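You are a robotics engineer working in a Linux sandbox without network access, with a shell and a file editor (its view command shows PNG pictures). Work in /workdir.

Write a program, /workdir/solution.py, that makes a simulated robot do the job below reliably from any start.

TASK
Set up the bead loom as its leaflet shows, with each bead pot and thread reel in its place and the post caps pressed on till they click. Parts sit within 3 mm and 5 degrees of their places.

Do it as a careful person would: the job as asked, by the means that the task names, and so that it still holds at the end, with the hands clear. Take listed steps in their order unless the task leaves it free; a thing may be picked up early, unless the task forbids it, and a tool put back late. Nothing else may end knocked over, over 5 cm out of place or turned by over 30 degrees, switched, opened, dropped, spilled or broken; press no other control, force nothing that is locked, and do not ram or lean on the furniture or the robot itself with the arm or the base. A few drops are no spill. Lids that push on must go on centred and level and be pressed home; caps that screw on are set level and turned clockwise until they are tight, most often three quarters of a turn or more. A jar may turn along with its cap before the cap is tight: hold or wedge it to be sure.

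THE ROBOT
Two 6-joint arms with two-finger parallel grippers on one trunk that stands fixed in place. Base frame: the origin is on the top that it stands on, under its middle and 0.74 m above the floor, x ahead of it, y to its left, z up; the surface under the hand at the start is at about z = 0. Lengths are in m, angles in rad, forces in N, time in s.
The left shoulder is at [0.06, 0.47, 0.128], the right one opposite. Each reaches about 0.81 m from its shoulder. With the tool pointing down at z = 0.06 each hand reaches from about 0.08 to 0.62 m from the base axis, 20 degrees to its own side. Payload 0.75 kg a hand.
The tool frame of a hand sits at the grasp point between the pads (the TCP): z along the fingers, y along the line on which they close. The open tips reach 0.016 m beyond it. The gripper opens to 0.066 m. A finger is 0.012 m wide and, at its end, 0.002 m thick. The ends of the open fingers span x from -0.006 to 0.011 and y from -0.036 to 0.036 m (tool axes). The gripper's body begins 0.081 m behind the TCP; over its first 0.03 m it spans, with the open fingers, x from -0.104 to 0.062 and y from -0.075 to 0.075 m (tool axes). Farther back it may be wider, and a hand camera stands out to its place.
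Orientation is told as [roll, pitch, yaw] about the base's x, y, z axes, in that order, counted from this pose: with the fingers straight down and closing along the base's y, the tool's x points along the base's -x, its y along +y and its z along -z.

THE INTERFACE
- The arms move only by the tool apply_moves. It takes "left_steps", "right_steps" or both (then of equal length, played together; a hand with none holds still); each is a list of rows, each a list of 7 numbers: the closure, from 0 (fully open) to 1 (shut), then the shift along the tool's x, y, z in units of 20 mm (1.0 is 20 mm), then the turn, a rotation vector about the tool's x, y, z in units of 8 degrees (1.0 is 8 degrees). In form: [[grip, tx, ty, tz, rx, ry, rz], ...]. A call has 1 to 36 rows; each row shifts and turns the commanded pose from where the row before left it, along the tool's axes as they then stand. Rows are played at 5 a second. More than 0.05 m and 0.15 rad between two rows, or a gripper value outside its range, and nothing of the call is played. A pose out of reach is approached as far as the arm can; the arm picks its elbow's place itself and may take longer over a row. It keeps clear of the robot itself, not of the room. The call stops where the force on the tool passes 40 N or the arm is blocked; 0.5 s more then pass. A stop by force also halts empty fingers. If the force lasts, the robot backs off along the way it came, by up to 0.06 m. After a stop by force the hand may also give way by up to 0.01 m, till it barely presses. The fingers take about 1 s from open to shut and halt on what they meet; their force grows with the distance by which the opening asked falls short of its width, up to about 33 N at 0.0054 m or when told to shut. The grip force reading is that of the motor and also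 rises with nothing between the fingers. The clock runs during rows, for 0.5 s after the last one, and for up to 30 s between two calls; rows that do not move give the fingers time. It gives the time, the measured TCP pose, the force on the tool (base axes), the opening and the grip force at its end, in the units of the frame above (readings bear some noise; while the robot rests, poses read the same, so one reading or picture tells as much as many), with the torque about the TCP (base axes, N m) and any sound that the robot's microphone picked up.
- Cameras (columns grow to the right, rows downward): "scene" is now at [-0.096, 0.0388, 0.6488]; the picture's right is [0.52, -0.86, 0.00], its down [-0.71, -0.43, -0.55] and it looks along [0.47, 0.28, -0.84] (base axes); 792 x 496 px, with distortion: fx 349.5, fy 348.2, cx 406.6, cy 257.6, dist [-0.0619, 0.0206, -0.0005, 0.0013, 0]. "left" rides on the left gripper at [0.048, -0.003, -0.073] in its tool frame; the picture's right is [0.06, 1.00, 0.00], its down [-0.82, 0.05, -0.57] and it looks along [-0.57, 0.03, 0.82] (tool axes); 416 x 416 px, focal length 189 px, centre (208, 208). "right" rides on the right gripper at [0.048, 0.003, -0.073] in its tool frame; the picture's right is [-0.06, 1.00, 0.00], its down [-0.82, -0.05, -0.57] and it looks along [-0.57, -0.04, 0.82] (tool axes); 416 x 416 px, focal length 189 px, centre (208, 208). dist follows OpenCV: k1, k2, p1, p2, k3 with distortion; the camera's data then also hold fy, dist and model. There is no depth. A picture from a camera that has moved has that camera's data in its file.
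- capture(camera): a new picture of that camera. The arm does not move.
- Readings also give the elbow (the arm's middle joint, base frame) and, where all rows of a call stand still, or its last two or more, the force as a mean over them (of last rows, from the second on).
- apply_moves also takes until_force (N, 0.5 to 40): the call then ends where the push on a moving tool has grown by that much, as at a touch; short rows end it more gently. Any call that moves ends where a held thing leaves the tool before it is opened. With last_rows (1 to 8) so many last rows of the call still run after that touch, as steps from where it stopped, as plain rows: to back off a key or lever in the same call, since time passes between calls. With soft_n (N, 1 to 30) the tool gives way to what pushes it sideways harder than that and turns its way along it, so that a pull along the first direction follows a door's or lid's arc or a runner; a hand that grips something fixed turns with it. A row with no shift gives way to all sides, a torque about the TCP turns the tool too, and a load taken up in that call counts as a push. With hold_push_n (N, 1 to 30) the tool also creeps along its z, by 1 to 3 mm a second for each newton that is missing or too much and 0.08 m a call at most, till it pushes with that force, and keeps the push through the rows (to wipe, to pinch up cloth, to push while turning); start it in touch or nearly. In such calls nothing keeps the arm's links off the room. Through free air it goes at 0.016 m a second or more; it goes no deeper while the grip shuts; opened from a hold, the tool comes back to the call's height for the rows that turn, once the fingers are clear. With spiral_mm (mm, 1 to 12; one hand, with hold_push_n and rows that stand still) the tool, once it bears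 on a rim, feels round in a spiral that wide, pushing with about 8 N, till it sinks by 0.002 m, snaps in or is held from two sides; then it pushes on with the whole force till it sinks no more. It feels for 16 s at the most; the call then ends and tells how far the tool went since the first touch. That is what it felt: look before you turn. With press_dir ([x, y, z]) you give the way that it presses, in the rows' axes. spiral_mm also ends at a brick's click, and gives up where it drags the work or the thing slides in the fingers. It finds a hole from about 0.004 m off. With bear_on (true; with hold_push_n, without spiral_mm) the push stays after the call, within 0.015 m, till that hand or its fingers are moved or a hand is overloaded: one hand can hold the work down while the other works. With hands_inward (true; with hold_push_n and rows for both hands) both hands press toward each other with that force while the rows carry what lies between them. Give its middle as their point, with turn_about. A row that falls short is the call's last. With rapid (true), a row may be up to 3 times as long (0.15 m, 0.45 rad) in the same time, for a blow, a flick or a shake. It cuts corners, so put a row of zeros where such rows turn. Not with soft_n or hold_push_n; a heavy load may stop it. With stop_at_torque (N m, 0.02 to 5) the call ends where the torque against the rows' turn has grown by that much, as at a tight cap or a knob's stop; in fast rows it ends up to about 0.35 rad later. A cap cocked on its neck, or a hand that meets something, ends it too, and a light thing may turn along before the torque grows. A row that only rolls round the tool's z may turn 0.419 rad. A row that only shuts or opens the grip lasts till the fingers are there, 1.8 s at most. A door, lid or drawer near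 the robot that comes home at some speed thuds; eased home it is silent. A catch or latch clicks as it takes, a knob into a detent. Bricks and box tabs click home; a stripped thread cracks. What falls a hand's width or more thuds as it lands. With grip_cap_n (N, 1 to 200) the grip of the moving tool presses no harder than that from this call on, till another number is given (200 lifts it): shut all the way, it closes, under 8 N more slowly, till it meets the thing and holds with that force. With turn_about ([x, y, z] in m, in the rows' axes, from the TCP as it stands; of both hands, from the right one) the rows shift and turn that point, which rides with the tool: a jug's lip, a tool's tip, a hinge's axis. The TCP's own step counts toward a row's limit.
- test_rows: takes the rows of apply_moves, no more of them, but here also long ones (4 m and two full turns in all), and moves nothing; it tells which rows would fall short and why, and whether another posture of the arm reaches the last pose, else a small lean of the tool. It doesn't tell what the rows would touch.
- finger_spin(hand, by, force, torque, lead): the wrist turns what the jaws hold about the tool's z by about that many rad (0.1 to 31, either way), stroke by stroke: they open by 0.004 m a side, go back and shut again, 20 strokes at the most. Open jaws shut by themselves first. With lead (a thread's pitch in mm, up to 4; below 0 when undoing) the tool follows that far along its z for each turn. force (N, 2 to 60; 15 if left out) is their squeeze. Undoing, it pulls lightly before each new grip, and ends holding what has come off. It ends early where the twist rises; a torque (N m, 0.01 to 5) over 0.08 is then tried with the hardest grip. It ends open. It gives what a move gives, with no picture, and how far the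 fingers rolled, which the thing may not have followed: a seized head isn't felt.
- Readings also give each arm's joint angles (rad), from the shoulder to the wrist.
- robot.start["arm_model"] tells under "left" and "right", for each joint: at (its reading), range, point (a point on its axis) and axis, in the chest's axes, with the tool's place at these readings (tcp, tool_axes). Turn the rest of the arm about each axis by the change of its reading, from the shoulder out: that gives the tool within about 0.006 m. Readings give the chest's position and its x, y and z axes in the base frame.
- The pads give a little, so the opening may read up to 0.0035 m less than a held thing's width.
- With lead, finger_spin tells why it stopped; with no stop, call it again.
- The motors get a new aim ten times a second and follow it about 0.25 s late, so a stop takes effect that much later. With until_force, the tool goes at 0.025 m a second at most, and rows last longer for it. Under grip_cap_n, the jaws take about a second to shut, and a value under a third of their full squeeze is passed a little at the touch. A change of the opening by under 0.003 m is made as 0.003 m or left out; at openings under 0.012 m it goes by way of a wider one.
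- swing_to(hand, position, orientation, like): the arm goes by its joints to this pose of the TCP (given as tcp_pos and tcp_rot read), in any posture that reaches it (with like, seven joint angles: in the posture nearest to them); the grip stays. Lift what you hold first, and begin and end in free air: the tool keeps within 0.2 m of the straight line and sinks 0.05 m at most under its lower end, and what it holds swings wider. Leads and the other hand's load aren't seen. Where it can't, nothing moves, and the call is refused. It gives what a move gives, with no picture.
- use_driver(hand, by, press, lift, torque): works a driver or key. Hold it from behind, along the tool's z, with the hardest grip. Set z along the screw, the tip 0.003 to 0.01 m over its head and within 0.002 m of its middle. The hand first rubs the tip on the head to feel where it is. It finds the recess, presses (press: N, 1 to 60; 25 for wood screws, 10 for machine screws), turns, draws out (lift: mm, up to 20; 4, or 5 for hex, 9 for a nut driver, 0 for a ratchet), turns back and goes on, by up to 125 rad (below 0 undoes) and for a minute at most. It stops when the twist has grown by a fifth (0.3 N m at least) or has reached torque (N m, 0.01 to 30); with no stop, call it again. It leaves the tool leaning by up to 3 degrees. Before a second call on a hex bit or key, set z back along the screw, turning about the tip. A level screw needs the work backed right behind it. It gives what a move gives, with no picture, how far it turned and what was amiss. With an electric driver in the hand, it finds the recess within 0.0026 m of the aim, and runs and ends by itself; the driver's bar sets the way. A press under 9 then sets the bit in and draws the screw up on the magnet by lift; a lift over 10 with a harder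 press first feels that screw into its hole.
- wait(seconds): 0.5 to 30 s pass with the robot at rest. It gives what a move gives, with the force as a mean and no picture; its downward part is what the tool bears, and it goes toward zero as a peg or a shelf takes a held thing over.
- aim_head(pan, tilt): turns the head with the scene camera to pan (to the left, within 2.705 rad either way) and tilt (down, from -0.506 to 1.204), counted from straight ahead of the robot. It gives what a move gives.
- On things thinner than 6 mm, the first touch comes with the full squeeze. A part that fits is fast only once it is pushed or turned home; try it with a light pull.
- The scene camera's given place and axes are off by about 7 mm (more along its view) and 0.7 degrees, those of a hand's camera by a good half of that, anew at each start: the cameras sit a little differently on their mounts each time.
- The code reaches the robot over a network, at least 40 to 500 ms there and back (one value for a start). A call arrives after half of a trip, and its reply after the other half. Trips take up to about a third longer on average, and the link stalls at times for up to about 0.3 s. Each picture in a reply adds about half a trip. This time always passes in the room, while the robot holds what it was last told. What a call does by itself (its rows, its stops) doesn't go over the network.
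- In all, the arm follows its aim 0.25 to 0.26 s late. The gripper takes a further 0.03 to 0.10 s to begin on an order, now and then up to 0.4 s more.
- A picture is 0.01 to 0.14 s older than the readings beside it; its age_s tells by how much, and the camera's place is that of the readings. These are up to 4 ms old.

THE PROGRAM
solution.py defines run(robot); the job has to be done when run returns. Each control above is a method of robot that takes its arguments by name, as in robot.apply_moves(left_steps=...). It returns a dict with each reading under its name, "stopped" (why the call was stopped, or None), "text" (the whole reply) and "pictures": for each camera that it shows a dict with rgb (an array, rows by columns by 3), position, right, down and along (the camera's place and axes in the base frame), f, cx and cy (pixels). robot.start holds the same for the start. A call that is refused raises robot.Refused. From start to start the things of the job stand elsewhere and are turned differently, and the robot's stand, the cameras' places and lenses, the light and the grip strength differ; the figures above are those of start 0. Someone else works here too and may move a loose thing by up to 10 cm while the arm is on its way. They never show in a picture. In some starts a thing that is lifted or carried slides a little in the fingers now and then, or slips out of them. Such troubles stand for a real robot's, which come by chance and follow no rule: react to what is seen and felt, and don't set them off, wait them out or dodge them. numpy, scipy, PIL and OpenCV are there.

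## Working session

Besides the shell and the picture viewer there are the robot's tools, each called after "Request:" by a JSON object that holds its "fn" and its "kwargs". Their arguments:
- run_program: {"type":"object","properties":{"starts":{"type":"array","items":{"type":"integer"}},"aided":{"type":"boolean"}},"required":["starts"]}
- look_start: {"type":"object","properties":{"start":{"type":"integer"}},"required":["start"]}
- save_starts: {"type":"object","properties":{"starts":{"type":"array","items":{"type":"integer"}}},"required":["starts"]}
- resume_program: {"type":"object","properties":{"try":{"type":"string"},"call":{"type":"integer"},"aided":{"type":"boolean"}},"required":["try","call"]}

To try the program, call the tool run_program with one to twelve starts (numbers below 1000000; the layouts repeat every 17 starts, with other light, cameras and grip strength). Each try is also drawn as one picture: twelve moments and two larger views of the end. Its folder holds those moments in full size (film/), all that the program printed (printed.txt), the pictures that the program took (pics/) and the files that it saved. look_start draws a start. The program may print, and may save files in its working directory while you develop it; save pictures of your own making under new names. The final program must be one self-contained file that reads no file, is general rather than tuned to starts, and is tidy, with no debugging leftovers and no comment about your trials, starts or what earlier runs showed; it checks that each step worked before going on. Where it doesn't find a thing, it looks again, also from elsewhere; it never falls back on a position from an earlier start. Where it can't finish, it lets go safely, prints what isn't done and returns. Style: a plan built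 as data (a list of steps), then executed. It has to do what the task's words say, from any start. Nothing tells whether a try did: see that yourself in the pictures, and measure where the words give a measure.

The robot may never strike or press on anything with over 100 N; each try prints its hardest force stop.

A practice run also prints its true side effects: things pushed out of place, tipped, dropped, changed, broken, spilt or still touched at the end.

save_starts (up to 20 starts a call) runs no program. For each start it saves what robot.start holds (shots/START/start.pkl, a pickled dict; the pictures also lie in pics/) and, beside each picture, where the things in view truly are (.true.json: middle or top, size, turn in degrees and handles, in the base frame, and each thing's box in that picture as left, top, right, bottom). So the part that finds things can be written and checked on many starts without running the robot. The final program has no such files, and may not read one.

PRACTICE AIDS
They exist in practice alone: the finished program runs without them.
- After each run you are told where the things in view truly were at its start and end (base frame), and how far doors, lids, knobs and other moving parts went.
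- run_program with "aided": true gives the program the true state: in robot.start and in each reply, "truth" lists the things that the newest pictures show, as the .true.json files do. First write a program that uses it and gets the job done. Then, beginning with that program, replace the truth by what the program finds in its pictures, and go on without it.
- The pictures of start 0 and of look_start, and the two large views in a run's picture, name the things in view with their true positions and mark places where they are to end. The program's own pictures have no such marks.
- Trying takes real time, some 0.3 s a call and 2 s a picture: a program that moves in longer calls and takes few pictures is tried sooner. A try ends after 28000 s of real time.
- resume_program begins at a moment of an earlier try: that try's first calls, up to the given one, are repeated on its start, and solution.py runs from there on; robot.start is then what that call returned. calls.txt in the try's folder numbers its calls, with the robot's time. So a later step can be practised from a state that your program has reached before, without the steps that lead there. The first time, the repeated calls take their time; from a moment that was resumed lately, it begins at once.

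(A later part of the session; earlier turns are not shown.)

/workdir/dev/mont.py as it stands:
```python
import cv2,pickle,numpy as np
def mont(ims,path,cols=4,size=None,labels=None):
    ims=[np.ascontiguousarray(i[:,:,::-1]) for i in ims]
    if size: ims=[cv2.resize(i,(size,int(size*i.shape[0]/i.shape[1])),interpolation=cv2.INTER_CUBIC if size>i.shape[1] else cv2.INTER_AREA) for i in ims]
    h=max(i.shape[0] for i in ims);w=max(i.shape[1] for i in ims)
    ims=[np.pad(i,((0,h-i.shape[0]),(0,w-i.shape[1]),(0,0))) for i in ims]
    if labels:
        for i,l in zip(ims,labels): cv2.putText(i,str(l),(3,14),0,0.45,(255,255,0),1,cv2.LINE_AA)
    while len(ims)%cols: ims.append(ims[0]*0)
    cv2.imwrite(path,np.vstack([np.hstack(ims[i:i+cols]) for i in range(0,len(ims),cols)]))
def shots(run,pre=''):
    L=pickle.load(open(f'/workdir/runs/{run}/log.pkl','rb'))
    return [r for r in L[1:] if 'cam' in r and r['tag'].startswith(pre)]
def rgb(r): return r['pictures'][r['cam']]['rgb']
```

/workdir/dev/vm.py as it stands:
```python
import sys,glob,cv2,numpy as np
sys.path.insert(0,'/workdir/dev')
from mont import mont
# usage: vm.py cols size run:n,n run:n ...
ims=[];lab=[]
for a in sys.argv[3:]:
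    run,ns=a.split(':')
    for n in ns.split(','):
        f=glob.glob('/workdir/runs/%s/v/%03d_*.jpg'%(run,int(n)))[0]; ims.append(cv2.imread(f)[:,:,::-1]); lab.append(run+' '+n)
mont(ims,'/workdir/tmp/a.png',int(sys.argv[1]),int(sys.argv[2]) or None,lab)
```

```bash
cd /workdir; grep "_fallen\|SETBACK\|== cap" runs/034_start130/log.txt | awk '$1>900' | cut -c1-140 | head -50; python3 - <<'E'
import cv2,glob
fs=sorted(glob.glob('/workdir/runs/034_start130/film/*')); print(fs)
E
```

```text
 940 c495 127_fallen merit 0.31 support 0.54 evidence 1 tilt 90 at [344.2 189.7 38.9] cap err [1.2 364.7 30.9] -43.4
 954 c500 == cap at -145, -46 mm   final left from [164.8 49.4 8.0] width 34 place [0.0 0.0 2.5] tilt 0>0 lean 12 roll 0.00 cost 1.3 0.6 0.0
1069 c553 == cap at -145, 46 mm   RELAY to [165.0 50.0 8.0] right from [347.0 -175.3 8.0] width 30 place [0.0 0.0 2.5] tilt 0>0 lean -12 rol
1145 c579 == cap at -145, 46 mm   RELAY to [440.0 0.0 8.0] right from [279.6 -137.0 8.2] width 34 place [0.0 0.0 2.5] tilt 0>0 lean -24 roll
1234 c615 162_fallen merit 0.53 support 0.78 evidence 13 tilt 90 at [363.4 -52.0 14.8] cap err [-72.6 -50.0 6.8] -84.7
1247 c621 == cap at -145, 46 mm   final left from [439.6 -0.1 8.0] width 34 place [0.0 0.0 2.5] tilt 0>0 lean 24 roll 0.00 cost 0.7 0.9 0.0 
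1365 c674 == cap at 145, -46 mm   final right from [113.9 -125.1 8.0] width 34 place [0.0 0.0 2.5] tilt 0>0 lean 24 roll 0.00 cost 1.9 1.1 0
1476 c727 SETBACK no cap is in sight
1559 c756 SETBACK no cap is in sight
1631 c784 SETBACK no cap is in sight
1707 c813 SETBACK no cap is in sight
1775 c840 SETBACK no cap is in sight
1809 c858 242_fallen merit 0.35 support 0.46 evidence 1 tilt 90 at [-6.9 39.8 16.6] cap err [-249.9 103.8 -66.4] -75.3
1839 c867 SETBACK no cap is in sight
1908 c894 SETBACK no cap is in sight
1984 c921 SETBACK no cap is in sight
2025 c939 289_fallen merit 0.42 support 0.66 evidence 6 tilt 90 at [459.4 -384.8 14.6] cap err [216.4 -320.8 -68.4] -5.2
2060 c949 SETBACK no cap is in sight
2126 c977 SETBACK no cap is in sight
2193 c1005 SETBACK no cap is in sight
2269 c1032 SETBACK no cap is in sight
['/workdir/runs/034_start130/film/00_0s.png', '/workdir/runs/034_start130/film/01_155s.png', '/workdir/runs/034_start130/film/02_378s.png', '/workdir/runs/034_start130/film/03_718s.png', '/workdir/runs/034_start130/film/04_1359s.png', '/workdir/runs/034_start130/film/05_1571s.png', '/workdir/runs/034_start130/film/06_1719s.png', '/workdir/runs/034_start130/film/07_1789s.png', '/workdir/runs/034_start130/film/08_1997s.png', '/workdir/runs/034_start130/film/09_2137s.png', '/workdir/runs/034_start130/film/10_2203s.png', '/workdir/runs/034_start130/film/11_2290s.png']
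```

View /workdir/runs/034_start130/film.png

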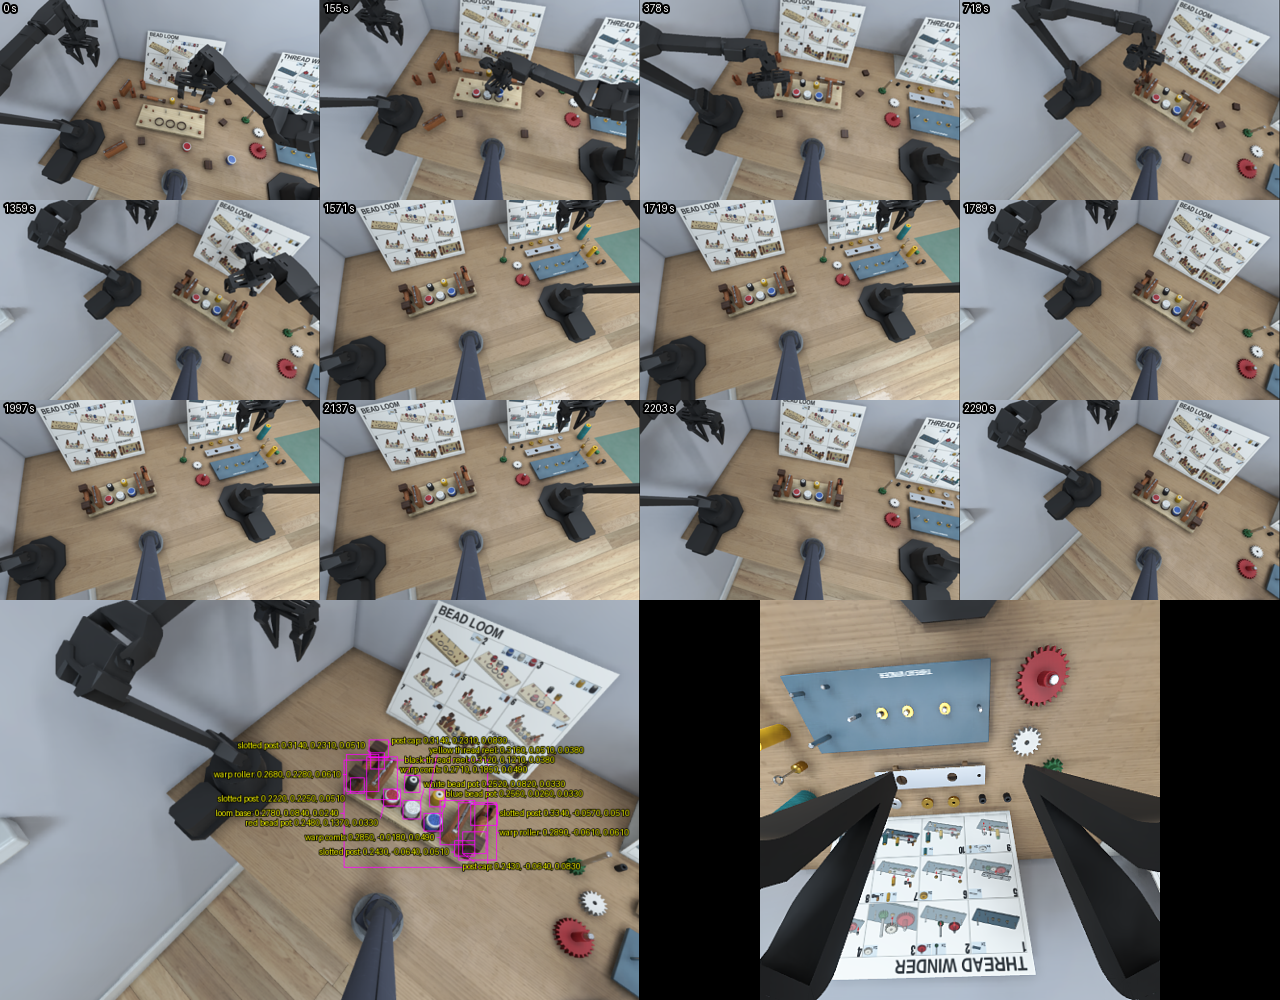

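```bash
cd /workdir; python3 dev/vm.py 3 520 034_start130:58,64,50
```

```text
(no output)
```

View /workdir/tmp/a.png

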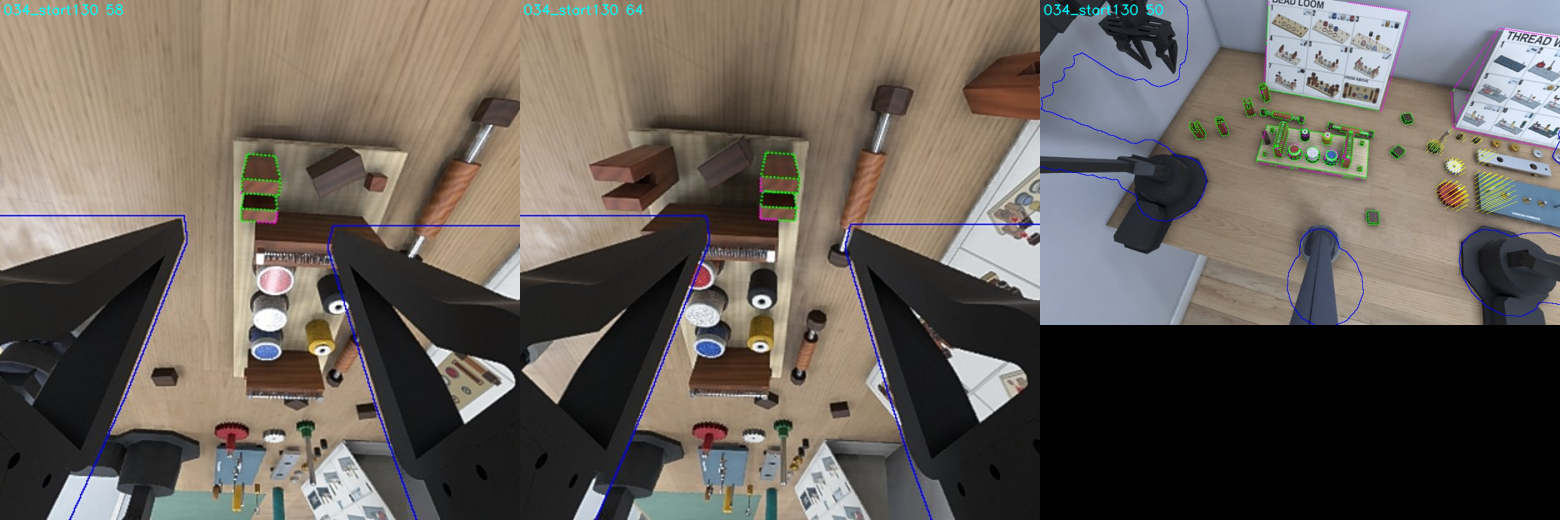

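```bash
cd /workdir; ls; wc -l src/*.py; cat src/i_job.py
```

```text
dev
pics
runs
shots
solution.py
src
start0
tmp
   141 src/a_geometry.py
   128 src/b_shapes.py
   306 src/c_vision.py
   209 src/d_finder.py
   293 src/e_arm.py
   319 src/f_room.py
   296 src/g_bench.py
   259 src/h_moves.py
   547 src/i_job.py
  2498 total


# ---------------------------------------------------------------- the job

# The leaflet's steps, in its order.
CORNERS = [(a * 145, b * 46) for a in BOTH for b in BOTH]
PLAN = [
    Step("red pot", (-56, -26, 14), 6),
    Step("white pot", (0, -26, 14), 6),
    Step("blue pot", (56, -26, 14), 6),
    Step("black reel", (-35, 36, 19), 26.7, drop=17),
    Step("yellow reel", (35, 36, 19), 26.7, drop=17),
    *[Step("comb", (side * 102, 0, 30), 11.7) for side in BOTH],
    *[Step("post", (x, y, 32), 12.2) for x, y in CORNERS],
    *[Step("roller", (side * 145, 0, 41.7), 25.7) for side in BOTH],
    *[Step("cap", (x, y, 64), 8, clicks=True) for x, y in CORNERS],
]
MOST_ACTIONS, MOST_SETBACKS = 30, 6       # for one step
LOOKS_A_HUNT = 8


class Fitting:
    """Brings a held part into its place. Heights count from where it is home."""
    TILT = np.radians(20)

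    def __init__(self, bench, hold, step):
        self.bench, self.arm, self.load, self.step = bench, hold.arm, bench.load, step
        self.like, self.depth = inverse(bench.goal(step)) @ hold.part, step.depth * MM

    def tool(self, height, way=UP, out=0.0, tilt=0.0):
        """The tool's pose with the part shifted by `out` along the way, and tilted to hang lower on that side."""
        foot = upright(0, 0, -self.step.kind.half[2])
        aside = frame(None, out * way + height * UP) @ foot @ frame(turn(tilt * np.cross(UP, way))) @ inverse(foot)
        return self.bench.goal(self.step) @ aside @ self.like @ self.load.tool()

    @property
    def height(self):
        return self.load.body(self.arm.pose).at[2] - self.bench.goal(self.step)[2, 3]

    def error(self): return mm(difference(self.load.body(self.arm.pose).pose, self.bench.goal(self.step) @ self.like)) + " " + truth_near(self.bench.goal(self.step))  #D

    def lower(self, look):
        """Lowers the part straight in, and feels for the way where it stalls."""
        arm, tool, depth = self.arm, self.tool, self.depth
        arm.follow((tool(depth + 0.035), 0.015))
        arm.creep(tool(depth + 0.019), tool(depth + 0.009))
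        look()
        arm.creep(tool(depth + 0.005), tool(depth + 0.0015))
        log("at entry", self.error())  #D
        self.bench.calibration.loosen("loom", [0.0007, 0.0007, 0.004])
        for height in (depth - 0.006, -0.002):
            arm.follow((nudged(tool(height), arm.bias), 0.0025), may_stop=True)
            log("entered", self.error(), arm.force)  #D
            if self.height > max(height, 0) + 0.003 or not arm.aim_known:
                arm.press(8, -UP, spiral_mm=3)
                log("spiral", self.error(), arm.force, [v for k, v in arm.reply.items() if "went" in k])  #D
                self.bench.calibration.loosen("loom", [0.002, 0.002, 0.01])
                if 0.002 < self.height < depth - 0.003:
                    arm.touch(-(self.height + 0.008) * UP, 6)
                break

    def corners(self):
        """The ways to the corners that the part can be hooked on by; best in line with the arm, and with it bent."""
        arm, obstacles, costs = self.arm, self.bench.obstacles(), {}
        for corner in itertools.product(BOTH, BOTH, [0]):
            way = unit(np.array(corner))
            tools = [self.tool(self.depth + height, way, out, self.TILT)
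                     for height, out in ((0.037, 0.02), (0.007, 0.02), (0.002, 0))]
            if min(map(arm.margin, tools)) > 0:
                waist, _, bend = arm.chain.angles(tools[2])[:3]
                across = about_z(waist)[:, 1] @ self.bench.goal(self.step)[:3, :3] @ way
                crowding = max(obstacles.crowding(tool, self.load.width) for tool in tools)
                costs[corner] = 2 * abs(across) + 4 * max(1.3 - bend, 0) + crowding
        return [unit(np.array(corner)) for corner in sorted(costs, key=costs.get) if costs[corner] < TOUCH_COST]

    def hook_on(self, way, look):
        """For a lid with sharp edges: tilts it, draws its low corner up to the post, and rolls it level round that."""
        arm, tilt, draw = self.arm, self.TILT, -0.005

        def ramp(out, above=0.0):
            return self.tool(self.depth + 0.002 + 0.25 * max(out, 0) + above, way, out, tilt)
        arm.follow((ramp(0.02, 0.03), 0.015), (ramp(0.02, 0.02), 0.005))
        arm.creep(ramp(0.02, 0.008))
        look()
        arm.creep(*map(ramp, (0.02, 0.014, 0.009, 0.005)))
        log("at corner", way.round(1), self.error())  #D
        self.bench.calibration.loosen("loom", [0.001, 0.001, 0.006])
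        legs = [(ramp(draw), 0.002)]
        legs += [(self.tool(self.depth + 0.002 - 0.007 * share, way, draw, tilt * (1 - share)), 0.01)
                 for share in np.arange(1, 9) / 8]
        legs += [(self.tool(0, way, draw / 2), 0.002), (self.tool(-0.002), 0.002)]
        arm.follow(*((nudged(pose, arm.bias), pace) for pose, pace in legs), may_stop=True)
        log("hooked", self.error(), arm.force)  #D
        if 0.002 < self.height < self.depth - 0.001:
            arm.press(8, -UP)
            log("pushed", self.error(), arm.force)  #D


class Job:
    def __init__(self, robot, plan):
        self.plan, self.bench = plan, Bench(robot, plan)
        self.planner, self.troubles = Planner(self.bench), (Setback, robot.Refused, ValueError, cv2.error)
        self.active, self.ready, self.amiss = None, False, None
        self.clicked, self.put_off, self.setbacks = [], [], {}
        self.random = np.random.default_rng(0)

    # ------------------------------------------------------------ getting about

    def travel(self, arm, goal):
        if self.active not in (None, arm):
            self.park(self.active)
        self.active = arm
        if not self.bench.load:
            arm.set_opening(WIDEST)
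        arm.anchor()
        arm.follow(*((pose, 0.045) for pose in clear_path(arm, goal, self.bench.obstacles(), self.bench.load)))

    def park(self, arm):
        berth = frame(TOOL_DOWN, (0.27, arm.chain.shoulder[1], 0.27))
        if arm.chain.angles(arm.reading)[2] < 0.3:      # rows can't bend an elbow that is stretched out
            arm.swing(berth)
        self.travel(arm, berth)
        self.active = arm if self.bench.load else None

    def withdraw(self):
        """Takes the working hand up and out of the way from wherever it has got to."""
        bench, arm = self.bench, self.active
        if arm:
            if bench.load:
                arm.grip(0)
                if arm.width < bench.load.width / 2:
                    bench.upset[bench.load.kind], bench.load = arm.pose[:3, 3], None
            if not bench.load and arm.closure == 1:
                arm.grip(arm.width + 0.012)
            pose = arm.pose
            clear = shifted(pose, lift_of(bench.load.body(pose))) if bench.load else backed(pose)
            arm.follow((clear, 0.015), may_stop=True)
            self.park(arm)

    # ------------------------------------------------------------ looking

    def survey(self):
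        self.withdraw()
        self.bench.survey()

    def look_at_loom(self, arm):
        """Brings the loom's pose and the load's up to date. Gives the view, if the loom is in it."""
        bench, (view, tool) = self.bench, arm.look()
        seen = bench.learn_loom(view, lambda: tool() @ arm.mount, [bench.load.body(tool())] if bench.load else [])
        if bench.load:
            bench.fit_load(view, tool())
        log_view("loom", view, ([bench.load.body(tool())] if bench.load else []) + bench.assembly(), [], "seen %s %s" % (seen, bench.last_support))  #D
        return view if seen else None

    def check_loom(self, arm):
        if not self.look_at_loom(arm):
            raise Setback("the loom is not where it was")

    def views_of(self, spot, heights, most):
        """Pairs of an arm and a pose that looks at the spot, those of the nearer arm first."""
        obstacles = self.bench.obstacles()
        arms = sorted(self.bench.arms, key=lambda arm: length(arm.chain.shoulder - spot) - 0.15 * (arm is self.active))
        return [(arm, pose) for arm in arms for pose in viewpoints(arm, [spot], heights, obstacles, most)][:most]

    def calibrate(self, arm):
        spots, looks = carry(self.bench.calibration.loom_pose(), [(x, 0, 0) for x in (-0.11, 0, 0.11)]), []
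        for pose in viewpoints(arm, spots, (0.15, 0.2), self.bench.obstacles(), 3):
            self.travel(arm, pose)
            looks.append(arm.look())
        if looks:
            self.bench.learn_arm(arm, looks)

    def lookouts(self):
        """Pairs of an arm and a pose, each of which shows the most of where a lost part may still be."""
        bench, obstacles, options = self.bench, self.bench.obstacles(), []
        spots = np.mgrid[0.05:0.5:0.1, -0.3:0.55:0.1, 0:1].reshape(3, -1).T + self.random.uniform(0, 0.1, 3) * [1, 1, 0]
        for arm in bench.arms:
            view = arm.look()[0]
            for pose in (pose for spot in spots for pose in viewpoints(arm, [spot], [0.18], obstacles, 2)):
                view.pose = pose @ arm.mount
                near = np.linalg.norm(CELLS - view.pose[:3, 3], axis=1) < 0.36
                options.append((arm, pose, bench.in_sight(view) & near))
        leads = sum(np.exp(-np.linalg.norm((CELLS - place)[:, :2], axis=1) / 0.07) for place in bench.upset.values())
        chances = bench.chances * (0.05 + leads)
        while options:
            arm, pose, shown = max(options, key=lambda view: chances @ view[2] * (1 + 0.3 * (view[0] is self.active)))
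            chances[shown] *= 0.2
            yield arm, pose

    def examine(self, lead):
        """Looks at what may be a fallen part from close by, where a hand can, and notes how it lies."""
        bench, part = self.bench, lead
        for arm, pose in self.views_of(lead.at, [0.13, 0.15], 1) or self.views_of(lead.at, [0.18], 1):
            self.travel(arm, pose)
            part = bench.fallen(bench.finder_for(arm), lead.kind, lead)
        if part and part.evidence > 16:
            bench.loose.append(part)
            bench.tumbled.add(part.kind)
            reach = length(part.kind.half) + 0.02
            bench.clutter = [block for block in bench.clutter if length((block.pose[:3, 3] - part.at)[:2]) > reach]
        else:
            bench.doubted.append(lead)

    def hunt(self):
        """Looks through the hands' cameras for the parts that the head has not found."""
        bench = self.bench
        for arm, pose in itertools.islice(self.lookouts(), LOOKS_A_HUNT) if bench.missing() else ():
            self.travel(arm, pose)
            finder = bench.finder_for(arm)
            bench.gather(finder)
            log_survey(bench, finder.view, bench.missing())  #D
            for lead in filter(None, [bench.fallen(finder, kind) for kind in bench.upset if kind in bench.missing()]):
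                self.examine(lead)
            if not bench.missing():
                break
        middle = bench.calibration.loom_pose()[:3, 3]
        bench.upset = {kind: bench.upset.get(kind, middle) for kind in bench.missing() if self.ready}

    def prepare(self):
        """Finds everything, and learns where the hands truly are from how they see the loom."""
        for arm in self.bench.arms:
            self.park(arm)
        self.survey()
        for arm in self.bench.arms:
            self.calibrate(arm)
        self.survey()
        self.hunt()
        self.ready = True

    def unconfirmed(self, steps):
        """Those of the steps whose parts are not seen in their places from any of several viewpoints."""
        bench, seen = self.bench, False
        for arm, pose in self.views_of(np.mean([bench.goal(step)[:3, 3] for step in steps], 0), [0.16], 3):
            self.travel(arm, pose)
            view = self.look_at_loom(arm)
            if view:
                steps, seen = [step for step in steps if not bench.shows_in_place(view, step)], True
            if not steps:
                break
        if not seen:
            raise Setback("the loom is not where it was")
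        return steps

    def looks_right(self, step):
        view = self.look_at_loom(self.active)
        return bool(view) and self.bench.shows_in_place(view, step) or not self.unconfirmed([step])

    # ------------------------------------------------------------ taking hold and letting go

    def hover(self, hold, obstacles):
        """Comes down to just above what is to be held, with the fingers as wide as there is room for."""
        arm, level = hold.arm, hold.tool[2, 3] + hold.grip.depth + 0.02
        if arm.target[2, 3] > level + 0.015:
            arm.set_opening(obstacles.widest_opening(hold.tool, hold.grip.span(hold.roll)))
            arm.follow((backed(hold.tool, level + 0.025), 0.025))
            arm.follow((backed(hold.tool, level), 0.008))

    def close_on(self, hold, obstacles):
        """Lowers the fingers round the thing and shuts them. Gives the grip that they have got."""
        arm, grip, tool = hold.arm, hold.grip, hold.tool
        self.hover(hold, obstacles)
        heights = [grip.depth + 0.007, *(height for height in (0.016, 0.006, 0) if height < grip.depth)]
        arm.creep(*(backed(tool, tool[2, 3] + height) for height in heights))
        slip = carry(inverse(arm.pose), hold.part[:3, 3]) - carry(inverse(tool), hold.part[:3, 3])
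        arm.grip(0)
        log("gripped width %.1f off %s" % (arm.width / MM, mm(difference(arm.pose, tool))))  #D
        twins = [other for other in Grip.all_for(grip.kind, hold.part)
                 if other.lean == grip.lean and (other.place == grip.place).all()]
        grip = min([grip, *twins], key=lambda grip: abs(grip.width - 0.0005 - arm.width))
        if not -min(0.0045, grip.width / 2) < arm.width - grip.width < 0.003:
            raise Setback(f"the fingers have not closed on the {grip.kind.name} as they should")
        return Load(**vars(grip), pose=shifted(inverse(grip.tool()), slip * [1, 0, 1]))

    def check_load(self, arm):
        if arm.width < self.bench.load.width / 2:
            raise Setback(f"the {self.bench.load.kind.name} has slipped out of the fingers")

    def let_go(self, arm):
        arm.grip(self.bench.obstacles().widest_opening(arm.pose, arm.width))
        self.bench.load, pose = None, arm.pose
        arm.follow((backed(pose, pose[2, 3] + 0.05), 0.015), (backed(pose), 0.03), may_stop=True)

    def draw_out(self, arm, height):
        """Lifts the load off the loom. If it is wedged, so that the loom comes up too, both are put down again."""
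        start, self.bench.load.jolted = arm.pose, True
        arm.follow((shifted(start, height * UP), 0.01))
        free = self.look_at_loom(arm) is not None
        if not free:
            arm.follow((start, 0.004), may_stop=True)
            arm.press(5, -UP, rows=10)
        return free

    # ------------------------------------------------------------ actions

    def pick(self, part, hold):
        """Takes the part up, unless it turns out to lie so differently that the move has to be planned anew."""
        bench, arm = self.bench, hold.arm
        self.travel(arm, backed(hold.tool))
        for shift in () if part.guessed else (0.014, 0.005):
            bench.spot(arm, part, shift)
            planned, obstacles = hold, bench.obstacles(part)
            poses = [pose for pose in like_poses(part.kind, part.pose)
                     if length(difference(pose, planned.part)[3:]) < 0.35]
            hold = best_hold(arm, planned.grip, poses, obstacles, [planned.roll])
            if hold.cost > planned.cost + 3 or length(hold.part[:3, 3] - planned.part[:3, 3]) > 0.025:
                return arm.follow((backed(arm.target), 0.03))
            self.hover(hold, obstacles)
        try:
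            bench.load = self.close_on(hold, bench.obstacles(part))
        except Setback:
            if part.guessed:
                bench.doubt(part)
            raise
        bench.load.askew = part.askew
        bench.loose.remove(part)
        if hold.cost > TOUCH_COST:
            bench.suspects = [step for step in bench.done if length(bench.goal(step)[:3, 3] - part.at) < 0.13]
        start = shifted(hold.tool, self.planner.way_out(part, hold))
        if length(start[:3, 3] - hold.tool[:3, 3]): log("way out", mm(start[:3, 3] - hold.tool[:3, 3]))  #D
        arm.follow((shifted(start, 0.005 * UP), 0.008), (shifted(start, lift_of(part)), 0.02))
        self.check_load(arm)

    def stand_on_table(self, move):
        bench, hold, arm, load = self.bench, move.put, move.put.arm, self.bench.load
        self.travel(arm, shifted(hold.tool, lift_of(Body(load.kind, hold.part))))
        self.check_load(arm)
        view, tool = arm.look()
        bench.fit_load(view, tool())
        log_view("held", view, [load.body(tool())], [], "")  #D
        low = shifted(hold.tool, max(-headroom(hold.tool, load.width) - 0.002, 0) * UP)
        if arm.margin(low) < -0.02:
            return
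        arm.follow((shifted(low, 0.035 * UP), 0.015))
        arm.creep(shifted(low, 0.02 * UP), shifted(low, 0.01 * UP))
        arm.follow((nudged(shifted(low, 0.001 * UP), arm.bias), 0.003))
        arm.touch(-0.008 * UP, 5)
        log("stood", mm(difference(arm.pose, low)))  #D
        bench.loose.append(Body(load.kind, shifted(move.stop, (load.body(arm.pose).at - move.stop[:3, 3]) * [1, 1, 0])))
        self.let_go(arm)

    def listen(self, arm, step):
        """Counts a click that the arm has set off since it last listened as the step's."""
        if step.clicks and any("snap" in sound or "click" in sound for sound in arm.sounds):
            self.clicked.append(step)
        arm.sounds.clear()
        return step in self.clicked

    def insert(self, hold, step):
        bench, arm, fitting = self.bench, hold.arm, Fitting(self.bench, hold, step)

        def look():
            self.check_load(arm)
            self.check_loom(arm)
        self.travel(arm, fitting.tool(lift_of(Body(step.kind, hold.part))[2]))
        for attempt in range(4):
            look()
            if arm.margin(fitting.tool(0)) < -0.02:
                return
            arm.anchor()
            arm.sounds.clear()
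            ways = fitting.corners() if step.clicks else []
            if ways:
                fitting.hook_on(ways[attempt % len(ways)], look)
            else:
                fitting.lower(look)
            is_in = self.listen(arm, step) or fitting.height < step.drop * MM
            if is_in or not self.draw_out(arm, fitting.depth + 0.04 - fitting.height):
                break
        else:
            raise Setback(f"the {step.part} does not go in")
        self.let_go(arm)
        bench.done.append(step)
        log("let go", truth_near(bench.goal(step)))  #D
        if not self.listen(arm, step) and not step.clicks and not self.looks_right(step):
            bench.reopen(step)

    def press_home(self, step, hold):
        """Presses on the part's top with the shut fingertips till it clicks."""
        bench, arm = self.bench, hold.arm
        like = inverse(bench.goal(step)) @ hold.tool

        def tool(height):
            return shifted(bench.goal(step) @ like, height * UP)
        self.travel(arm, tool(0.055))
        self.check_loom(arm)
        arm.set_opening(0)
        arm.follow((tool(0.04), 0.008))
        arm.creep(tool(0.024), tool(0.014))
        arm.sounds.clear()
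        for newtons in (16, 23, 30):
            arm.press(newtons, -UP, rows=8)
            log("pressed", newtons, mm(difference(arm.pose, tool(0))), arm.force, arm.sounds, truth_near(bench.goal(step)))  #D
            if self.listen(arm, step):
                break
        stands_proud = arm.pose[2, 3] > tool(0.0035)[2, 3]
        arm.follow((shifted(arm.pose, 0.02 * UP), 0.01))
        arm.set_opening(WIDEST)
        arm.follow((tool(0.06), 0.015))
        if not self.listen(arm, step):
            if stands_proud or not self.looks_right(step):
                bench.reopen(step)
            raise Setback(f"the {step.part} has not clicked")

    def drag_loom(self, drag):
        bench, hold, arm = self.bench, drag.pick, drag.pick.arm
        loom, corner = bench.calibration["loom"].copy(), inverse(bench.calibration.loom_pose()) @ hold.part
        self.travel(arm, backed(hold.tool))
        self.check_loom(arm)
        hold.part = bench.calibration.loom_pose() @ corner
        self.close_on(hold, bench.obstacles())
        arm.follow(*((drag.tool_after(loom, share), 0.004) for share in np.linspace(0.2, 1, 5)))
        bench.calibration["loom"][:] = drag.loom_after(loom, 1)
        bench.calibration.loosen("loom", [0.006, 0.006, 0.05])
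        log("dragged", mm(difference(arm.pose, drag.tool_after(loom, 1))), arm.force)  #D
        self.let_go(arm)
        self.survey()

    # ------------------------------------------------------------ steps

    def is_done(self, step):
        return step in (self.clicked if step.clicks else self.bench.done)

    def choose(self, step):
        """The next action that the step needs, with the hold that it uses."""
        bench = self.bench
        if bench.load:
            move = self.planner.next_move(step, self.active)
            log_move(step, move, bench.load)  #D
            return move.put, lambda: self.stand_on_table(move) if move.onward else self.insert(move.put, step)
        if step in bench.done:
            hold = self.planner.poke(step)
            return hold, lambda: self.press_home(step, hold)
        if step.kind in bench.upset or not any(part.kind is step.kind for part in bench.loose):
            self.hunt()
        parts = [part for part in bench.loose if part.kind is step.kind]
        if not parts:
            raise Setback(f"no {step.part} is in sight")
        move = self.planner.first_move(step, parts)
        log_move(step, move)  #D
        if isinstance(move, Drag):
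            return move.pick, lambda: self.drag_loom(move)
        return move.pick if move.put.arm else move.put, lambda: self.pick(move.part, move.pick)

    def advance(self, step):
        checkpoint(self, step)  #D
        if self.bench.suspects and not self.bench.load:
            return self.inspect(self.bench.suspects)
        hold, action = self.choose(step)
        if not np.isfinite(hold.cost):
            raise Setback(f"no way was found to bring the {step.part} to its place")
        try:
            action()
        except Setback:
            self.planner.failed.append(hold)
            raise

    def persist(self, name, action, is_done):
        """Repeats the action till its aim is reached, with a fresh look round after each setback."""
        setbacks, stale = 0, False
        for _ in range(MOST_ACTIONS):
            if is_done() or setbacks == MOST_SETBACKS:
                break
            try:
                if stale:
                    self.survey()
                stale = False
                action()
            except self.troubles as setback:
                self.setbacks[name] = setback
                log("SETBACK", setback); isinstance(setback, Setback) or log_crash()  #D
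                setbacks, stale = setbacks + 1, True
        return is_done()

    def can_begin(self, step):
        """The parts at one end of the loom rest on each other, so each waits for the earlier ones there."""
        earlier = self.plan[:self.plan.index(step)]
        return all(self.is_done(other) for other in earlier if other.place[0] == step.place[0])

    def next_step(self):
        open_steps = (step for step in self.plan if not self.is_done(step) and step not in self.put_off)
        return next(filter(self.can_begin, open_steps), None)

    def inspect(self, steps):
        """Looks the steps' parts over; what is off its place and bears nothing else becomes a step to do again."""
        bench = self.bench
        bare = [step for step in steps
                if not any(cap.place[:2] == step.place[:2] and cap is not step for cap in self.clicked)]
        groups = [[step for step in bare if round(step.place[0] / 150) == third] for third in (-1, 0, 1)]
        self.amiss = [step for group in groups if group for step in self.unconfirmed(group)]
        bench.suspects = []
        for step in self.amiss:
            bears = any(other.place[0] == step.place[0] and other.place[2] > step.place[2] for other in bench.done)
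            if not bears and step not in self.clicked:
                bench.reopen(step)

    def empty_hands(self):
        self.withdraw()
        if self.bench.load:
            self.bench.load.askew = True
            self.advance(self.planner.step_for(self.bench.load.kind))
            self.withdraw()

    def stand_down(self):
        """Ends with both hands empty and clear."""
        self.persist("letting go", self.empty_hands, lambda: not self.active)

    def see_through(self, step):
        """Works at the step for as long as it is the next one; if that leads nowhere, it is put off."""
        if step and not self.persist(step, lambda: self.advance(step), lambda: self.next_step() is not step):
            self.put_off.append(step)
            self.stand_down()

    def work(self):
        """Works through the plan, and a second time through whatever is then still open."""
        for _ in range(2):
            self.put_off = []
            for _ in range(2 * len(self.plan)):
                self.see_through(self.next_step())
            self.amiss = None
            self.persist("checking", lambda: self.inspect(self.bench.done), lambda: self.amiss is not None)
            if all(map(self.is_done, self.plan)):
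                break

    def execute(self):
        """Does the job, and gives the steps that aren't done."""
        for arm in self.bench.arms:
            arm.learn_mount(arm.robot.start["pictures"][arm.side])
        if self.persist("looking round", self.prepare, lambda: self.ready):
            self.work()
        self.stand_down()
        return [step for step in self.plan if not self.is_done(step) or step in (self.amiss or ())]

    def reason(self, step):
        """Why a step isn't done."""
        return self.setbacks.get(step if self.ready else "looking round", "it is not in its place")


def run(robot):
    robot = Logged(robot)  #D
    job = Job(robot, PLAN)
    watch(job)  #D
    undone = job.execute()
    for step in undone:
        print(f"Not done: {step} ({job.reason(step)})")
    if not undone:
        print("The loom is set up.")
    log_end()  #D
```

```bash
cd /workdir; cat src/g_bench.py
```

```text
# ---------------------------------------------------------------- the table as a whole

HEAD_VIEWS = [(0.25, 1.1), (-0.3, 1.15), (0.7, 1.1)]       # pan and tilt
LEAST_SUPPORT = 0.43        # the share of the loom's outline that a view has to bear out
CELLS = np.mgrid[0:0.6:0.02, -0.4:0.62:0.02, 0.025:0.03].reshape(3, -1).T       # places where a lost part may be


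@dataclass(eq=False)
class Step:
    """Puts a part in its place; lengths are in mm."""
    part: str
    place: tuple            # its middle, from the middle of the board's top
    depth: float            # how far it goes in
    drop: float = 4         # from how far above its place it slides home by itself
    clicks: bool = False

    @property
    def kind(self):
        return KINDS[self.part]

    def __str__(self):
        return f"{self.part} at {self.place[0]}, {self.place[1]} mm"


def overlap(body, other, gap=0.0):
    """Whether two things' footprints come closer than the gap."""
    if length(body.at[:2] - other.at[:2]) > length(body.kind.half) + length(other.kind.half) + gap:
        return False
    corners = (np.vstack([carry(thing.pose, solid.corners) for solid in thing.solids]) for thing in (body, other))
    outlines = [cv2.convexHull(np.float32(points[:, :2] / MM))[:, 0] for points in corners]
    sides = np.vstack([np.roll(outline, 1, 0) - outline for outline in outlines])
    mine, theirs = (outline @ unit(sides[:, ::-1] * [1, -1]).T for outline in outlines)
    return np.maximum(mine.min(0) - theirs.max(0), theirs.min(0) - mine.max(0)).max() * MM < gap


class Bench:
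    """What is known of the loom, the parts on it, the loose parts and the other things on the table."""

    def __init__(self, robot, plan):
        self.robot, self.plan, self.calibration = robot, plan, Calibration()
        self.arms = [Arm(robot, side, self.calibration) for side in SIDES]
        self.done, self.loose, self.leaflets, self.clutter, self.doubted = [], [], [], [], []
        self.head, self.loom_found, self.load = None, False, None
        self.suspects = []                      # done steps whose parts may have left their places
        self.upset = {}                         # for each kind that may have fallen, about where
        self.tumbled = set()                    # the kinds of which one has been found fallen
        self.chances = np.ones(len(CELLS))      # how well each cell may still hide a part

    def goal(self, step):
        return self.calibration.loom_pose() @ frame(None, (step.place + BOARD_TOP * UP) * MM)

    def assembly(self, ahead=()):
        """The loom with the parts that are on it, and those of the steps `ahead`."""
        steps = dict.fromkeys([*self.done, *ahead])
        return [Body(LOOM, self.calibration.loom_pose())] + [Body(step.kind, self.goal(step)) for step in steps]

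    def things(self, *without, ahead=()):
        loom = self.assembly(ahead) if self.loom_found else []
        return loom + self.leaflets + [part for part in self.loose if part not in without]

    def obstacles(self, *without, ahead=()):
        blocks = [block for thing in self.things(*without, ahead=ahead) for block in Block.around(thing)]
        return Obstacles(fixed_blocks(self.arms) + self.clutter + blocks)

    def is_free(self, body, without=None, gap=-0.004):
        return not any(overlap(body, thing, gap) for thing in self.things(without))

    def can_lie(self, body):
        """Whether the body would rest on the table or on something, without reaching into anything."""
        obstacles = Obstacles([block for thing in self.things() for block in Block.around(thing)])
        borne = body.at[2] - body.rise < 0.01 or obstacles.gaps(body.filling(1)).min() < 0.007
        return borne and obstacles.gaps(body.filling(0.6)).min() > -0.002

    def has_room_for_loom(self):
        """Whether the loom, where it is taken to be, is clear of everything but the loose parts."""
        loom = self.assembly()[0]
        board = carry(loom.pose, np.mgrid[-1:1:21j, -1:1:9j, 0:1].reshape(3, -1).T * LOOM.half)
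        leaflets = [block for leaflet in self.leaflets for block in Block.around(leaflet)]
        blocks = fixed_blocks(self.arms) + self.clutter + leaflets
        return Obstacles(blocks).gaps(board).min() > -0.005

    def learn_loom(self, view, camera, others=()):
        """Fits the loom and the parts on it to a view, and gives the fit's support, or 0 if the loom is not there.

        `camera` tells the view's pose under the calibration."""
        calibration, before = self.calibration, self.calibration.belief
        fits = [(LEAST_SUPPORT, before)]
        for slack in (0, 0.003, 0.008):
            calibration.belief = before
            calibration.loosen("loom", [slack, slack, 5 * slack])
            support = calibration.learn(view, self.assembly(), [*self.loose, *others],
                                        lambda: (camera(), calibration.loom_pose()))
            fits.append((support - 8 * slack, calibration.belief))
            if support > 0.66:
                break
        self.last_support = [round(fit[0], 2) for fit in fits[1:]]  #D
        support, calibration.belief = max(fits, key=lambda fit: fit[0])
        view.pose = camera()
        return support * (support > LEAST_SUPPORT)

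    def learn_arm(self, arm, looks):
        """Takes an arm's first looks at the loom in, in the order that fits best, since an early misfit would stick."""
        calibration, before, outcomes = self.calibration, self.calibration.belief, []
        for first in range(len(looks)):
            calibration.belief, support = before, 0
            for view, tool in looks[first:] + looks[:first]:
                support += self.learn_loom(view, lambda: tool() @ arm.mount)
                calibration.fade((arm.side, "flex"), 0.5)
            outcomes.append((support, calibration.belief))
        log("calibrated", arm.side, [round(float(outcome[0]), 2) for outcome in outcomes]); self.outcomes = outcomes  #D
        support, calibration.belief = max(outcomes, key=lambda outcome: outcome[0])
        if not support:
            raise Setback(f"the {arm.side} hand does not see the loom")

    # ------------------------------------------------------------ from the head

    def head_view(self, aim):
        if aim != self.head:
            self.robot.aim_head(pan=aim[0], tilt=aim[1])
            self.head = aim
        view = View(self.robot.capture(camera="scene")["pictures"]["scene"])

        def camera():
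            return view.told_pose @ nudged(np.eye(4), self.calibration["scene"])
        view.pose = camera()
        mask_robot(view, self.arms)
        self.loom_found = self.loom_found and self.learn_loom(view, camera) > 0
        if not self.loom_found:
            loom = Finder(view).find_loom()
            if loom.support > 0.4:
                self.calibration.fade("loom", 0)
                self.calibration["loom"][:] = *loom.at[:2], yaw_of(loom.pose)
                self.loom_found = self.learn_loom(view, camera) > 0
        return view

    def trust_in(self, sighting):
        doubts = sum(doubt.kind is sighting.kind and length(doubt.at - sighting.at) < 0.015 for doubt in self.doubted)
        return sighting.merit * 0.8 ** doubts

    def missing(self):
        """The kinds of the parts whose places are not known, one entry for each part."""
        wanted = [step.kind for step in self.plan if step not in self.done]
        for part in self.loose + [self.load] * bool(self.load):
            wanted.remove(part.kind)
        return wanted

    def admit(self, part):
        if part.kind in self.missing() and (part.askew or self.is_free(part)):
            self.loose.append(part)

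    def gather(self, finder, earlier=()):
        """Takes the likeliest sightings for the missing parts; one that may have fallen needs a closer look."""
        wanted = self.missing()
        sightings = [sighting for kind in dict.fromkeys(wanted)
                     for sighting in finder.find(kind, 2 * wanted.count(kind) + 3)]
        for sighting in sorted(sightings, key=self.trust_in, reverse=True):
            stood = any(part.kind is sighting.kind and not part.askew and length(part.at - sighting.at) < 0.02
                        for part in earlier)
            if self.trust_in(sighting) > 0.4 and (stood or sighting.kind not in self.upset):
                self.admit(sighting)

    def in_sight(self, view):
        """Which of the cells a view shows."""
        offsets = CELLS - view.pose[:3, 3]
        shown = view.shows(view.project(CELLS), 20) & (offsets @ view.pose[:3, 2] > 0.05)
        reach = cast_rays(view, unit(offsets[shown]), self.things())[0]
        shown[shown] = reach > np.linalg.norm(offsets[shown], axis=1) - 0.01
        return shown

    def gaps_in_assembly(self, view):
        """The done steps whose parts a view should show and does not."""
        assembly = self.assembly()
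        poses = [body.pose for body in assembly]
        fit = refine(view, assembly, self.loose, lambda values: (view.pose, poses), [0.0], [1.0], (2,))
        return list(itertools.compress(self.done, ((fit.support < 0.35) & (fit.seen > 15))[1:]))

    def survey(self):
        """Finds the loom, the leaflets and the loose parts afresh, turning the head while any are missing."""
        earlier, first = self.loose, None
        self.loose, self.chances = [part for part in earlier if part.askew], np.ones(len(CELLS))
        for aim in HEAD_VIEWS:
            view = self.head_view(aim)
            if self.loom_found:
                finder = Finder(view, self.assembly() + [part for part in self.loose if part.askew])
                if not first:
                    first, self.suspects = finder, self.gaps_in_assembly(view)
                if not self.done and finder is first:
                    self.arms[0].wall = self.arms[1].wall = find_wall(finder) or self.arms[0].wall
                    log("wall %.3f" % self.arms[0].wall)  #D
                for leaflet in [] if self.leaflets else finder.find_leaflets():
                    self.leaflets += [leaflet] * self.is_free(leaflet)
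                self.gather(finder, earlier)
                columns = view.project(CELLS[:, None] - np.outer([0.005, 0.012, 0.02], UP))
                bare = finder.likeness("table", columns).min(1) > 0.5
                self.chances[bare & self.in_sight(view)] *= 0.3
                log_survey(self, view, self.missing())  #D
                if not self.missing():
                    break
        for part in earlier:
            if part not in self.doubted + self.loose:
                self.admit(part)
        if not self.loom_found:
            raise Setback("the loom is not in sight")
        self.clutter = unknown_blocks(first, self.things(), self.arms[0].wall)

    # ------------------------------------------------------------ from a hand

    def finder_for(self, arm, *without):
        """Looks from the hand, and brings the loom's pose up to date if enough of it is in the view."""
        (view, tool), loom = arm.look(), self.assembly()[0]
        in_view = Outline(view, [loom], self.things()[1:]).strength.sum() > 120
        if in_view and not self.learn_loom(view, lambda: tool() @ arm.mount):
            log_view("loom", view, self.assembly(), self.loose, "not seen while spotting")  #D
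            if length(loom.at - view.pose[:3, 3]) < 0.36:
                raise Setback("the loom is not where it was")
        return Finder(view, [thing for thing in self.things(*without) if thing.kind is not LEAFLET])

    def doubt(self, part):
        """Notes that a loose part is not where it was taken to be."""
        self.doubted.append(part)
        if part.askew:
            self.loose.remove(part)
            self.upset[part.kind] = part.at

    def spot(self, arm, part, shift):
        """Looks from the hand for a loose part that should be within about `shift` of where it was last seen."""
        kind, finder, stands = part.kind, self.finder_for(arm, part), abs(part.pose[2, 2]) > 0.9
        swing = 0 if kind.round and stands else min(1.5 * shift / length(kind.half), 0.8)
        angles = (0, np.pi / 2) if stands and kind.shape in ("post", "cap") else (0,)
        guesses = [spun(part.pose, angle) for angle in angles]
        found = [finder.settle(finder.confirm(kind, pose, shift, swing)) for pose in guesses]
        if max(sighting.merit for sighting in found) < 0.5 and not part.askew:
            nearby = finder.find(kind, 4, near=part.at, within=0.13)
            found += [finder.settle(other) for other in nearby if self.is_free(other, part)]
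        best = max(found, key=lambda sighting: (sighting.passable, overlap(sighting, part), sighting.merit))
        if kind in self.tumbled and kind.shape not in ("reel", "roller"):
            upended = finder.settle(Sighting(kind, best.pose @ frame(RESTS[3])))
            best = upended if upended.evidence > 1.05 * best.evidence + 4 else best
        log_view("spot", finder.view, [best], finder.known, "merit %.2f support %.2f moved %s" % (best.merit, best.support, mm(difference(best.pose, part.pose))))  #D
        if not best.passable:
            self.doubt(part)
            raise Setback(f"the {kind.name} is not where it was")
        part.pose = best.pose

    def fallen(self, finder, kind, lead=None):
        """The likeliest sighting, any way up, of a part that may have fallen; None where there is none."""
        def is_new(sighting):
            rays = unit(sighting.filling(0.7) - finder.view.pose[:3, 3])
            return (cast_rays(finder.view, rays, self.loose + self.leaflets)[3] >= 0).mean() < 0.35
        found = [sighting for sighting in finder.find_fallen(kind, lead)
                 if sighting.passable and self.trust_in(sighting) > 0.3 and self.can_lie(sighting) and is_new(sighting)]
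        best = max(found, key=lambda sighting: sighting.evidence, default=None)
        if best: log_view("fallen", finder.view, [best], finder.known, "merit %.2f support %.2f evidence %.0f tilt %.0f at %s" % (best.merit, best.support, best.evidence, np.degrees(lean_of(best.pose)), mm(best.at)))  #D
        return best if best and best.evidence > 7 else None

    def fit_load(self, view, tool):
        """Finds how the load sits in the fingers, which it may have slid in."""
        load, camera, pivot, others = self.load, view.pose, frame(None, GRIP_POINT), self.things()

        def fit_from(start, spread):
            def in_hand(values):
                return pivot @ nudged(np.eye(4), start + values) @ inverse(pivot) @ load.pose
            fit = locate(view, [load.body(tool)], others, lambda values: (camera, [tool @ in_hand(values)]),
                         spread, 0.15)
            slide = length((start + fit.values) * [100, 0, 100, 0, 8, 0])
            return fit.support[0] - 0.06 * np.sqrt(slide), in_hand(fit.values)
        fits = [fit_from(np.zeros(6), [0.001, 0.0004, 0.0012, 0.006, 0.012, 0.006])]
        down, twists = unit(tool[2, :3] * [-1, 0, -1]), np.arange(-3, 4) * 0.12 if load.askew or load.jolted else [0]
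        drops = np.arange(-14 if load.askew else -4, 17, 5) * MM
        for drop, twist in itertools.product(drops, twists) if fits[0][0] < 0.8 else ():
            fits.append(fit_from(np.r_[drop * down, 0, twist, 0], [0.002, 0.0004, 0.002, 0.01, 0.04, 0.01]))
        score, best = max(fits, key=lambda fit: fit[0])
        log("held first %.2f best %.2f change %s" % (fits[0][0], score, mm(difference(best, load.pose))))  #D
        if score > 0.3:
            load.pose = best

    def shows_in_place(self, view, step):
        """Whether a view shows the step's part in its place, rather than off it or not fully in."""
        camera, goal, others = view.pose, self.goal(step), self.things()
        part = others.pop(1 + self.done.index(step))

        def fit_from(start):
            fit = locate(view, [part], others, lambda values: (camera, [nudged(goal, start + values)]),
                         [0.002] * 3 + [0.04] * 3, 0.15)
            return fit.support[0] * (fit.seen[0] > 30) - 0.12 * (start[2] > 0), start + fit.values
        heights = np.array([0, 0.5, 1]) * max(step.depth, 12) * MM
        support, off = max((fit_from(np.r_[0, 0, height, 0, 0, 0]) for height in heights), key=lambda fit: fit[0])
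        log_view("check", view, [Body(step.kind, nudged(goal, off))], others, "%s support %.2f off %s" % (step, support, mm(off)))  #D
        return support > 0.5 and length(off[:3]) < 0.0025 and length(off[3:]) < np.radians(4)

    def reopen(self, step):
        """Counts the step's part as loose again, lying somehow on its place."""
        self.done.remove(step)
        self.loose.append(Body(step.kind, shifted(self.goal(step), 0.004 * UP), guessed=True))
```

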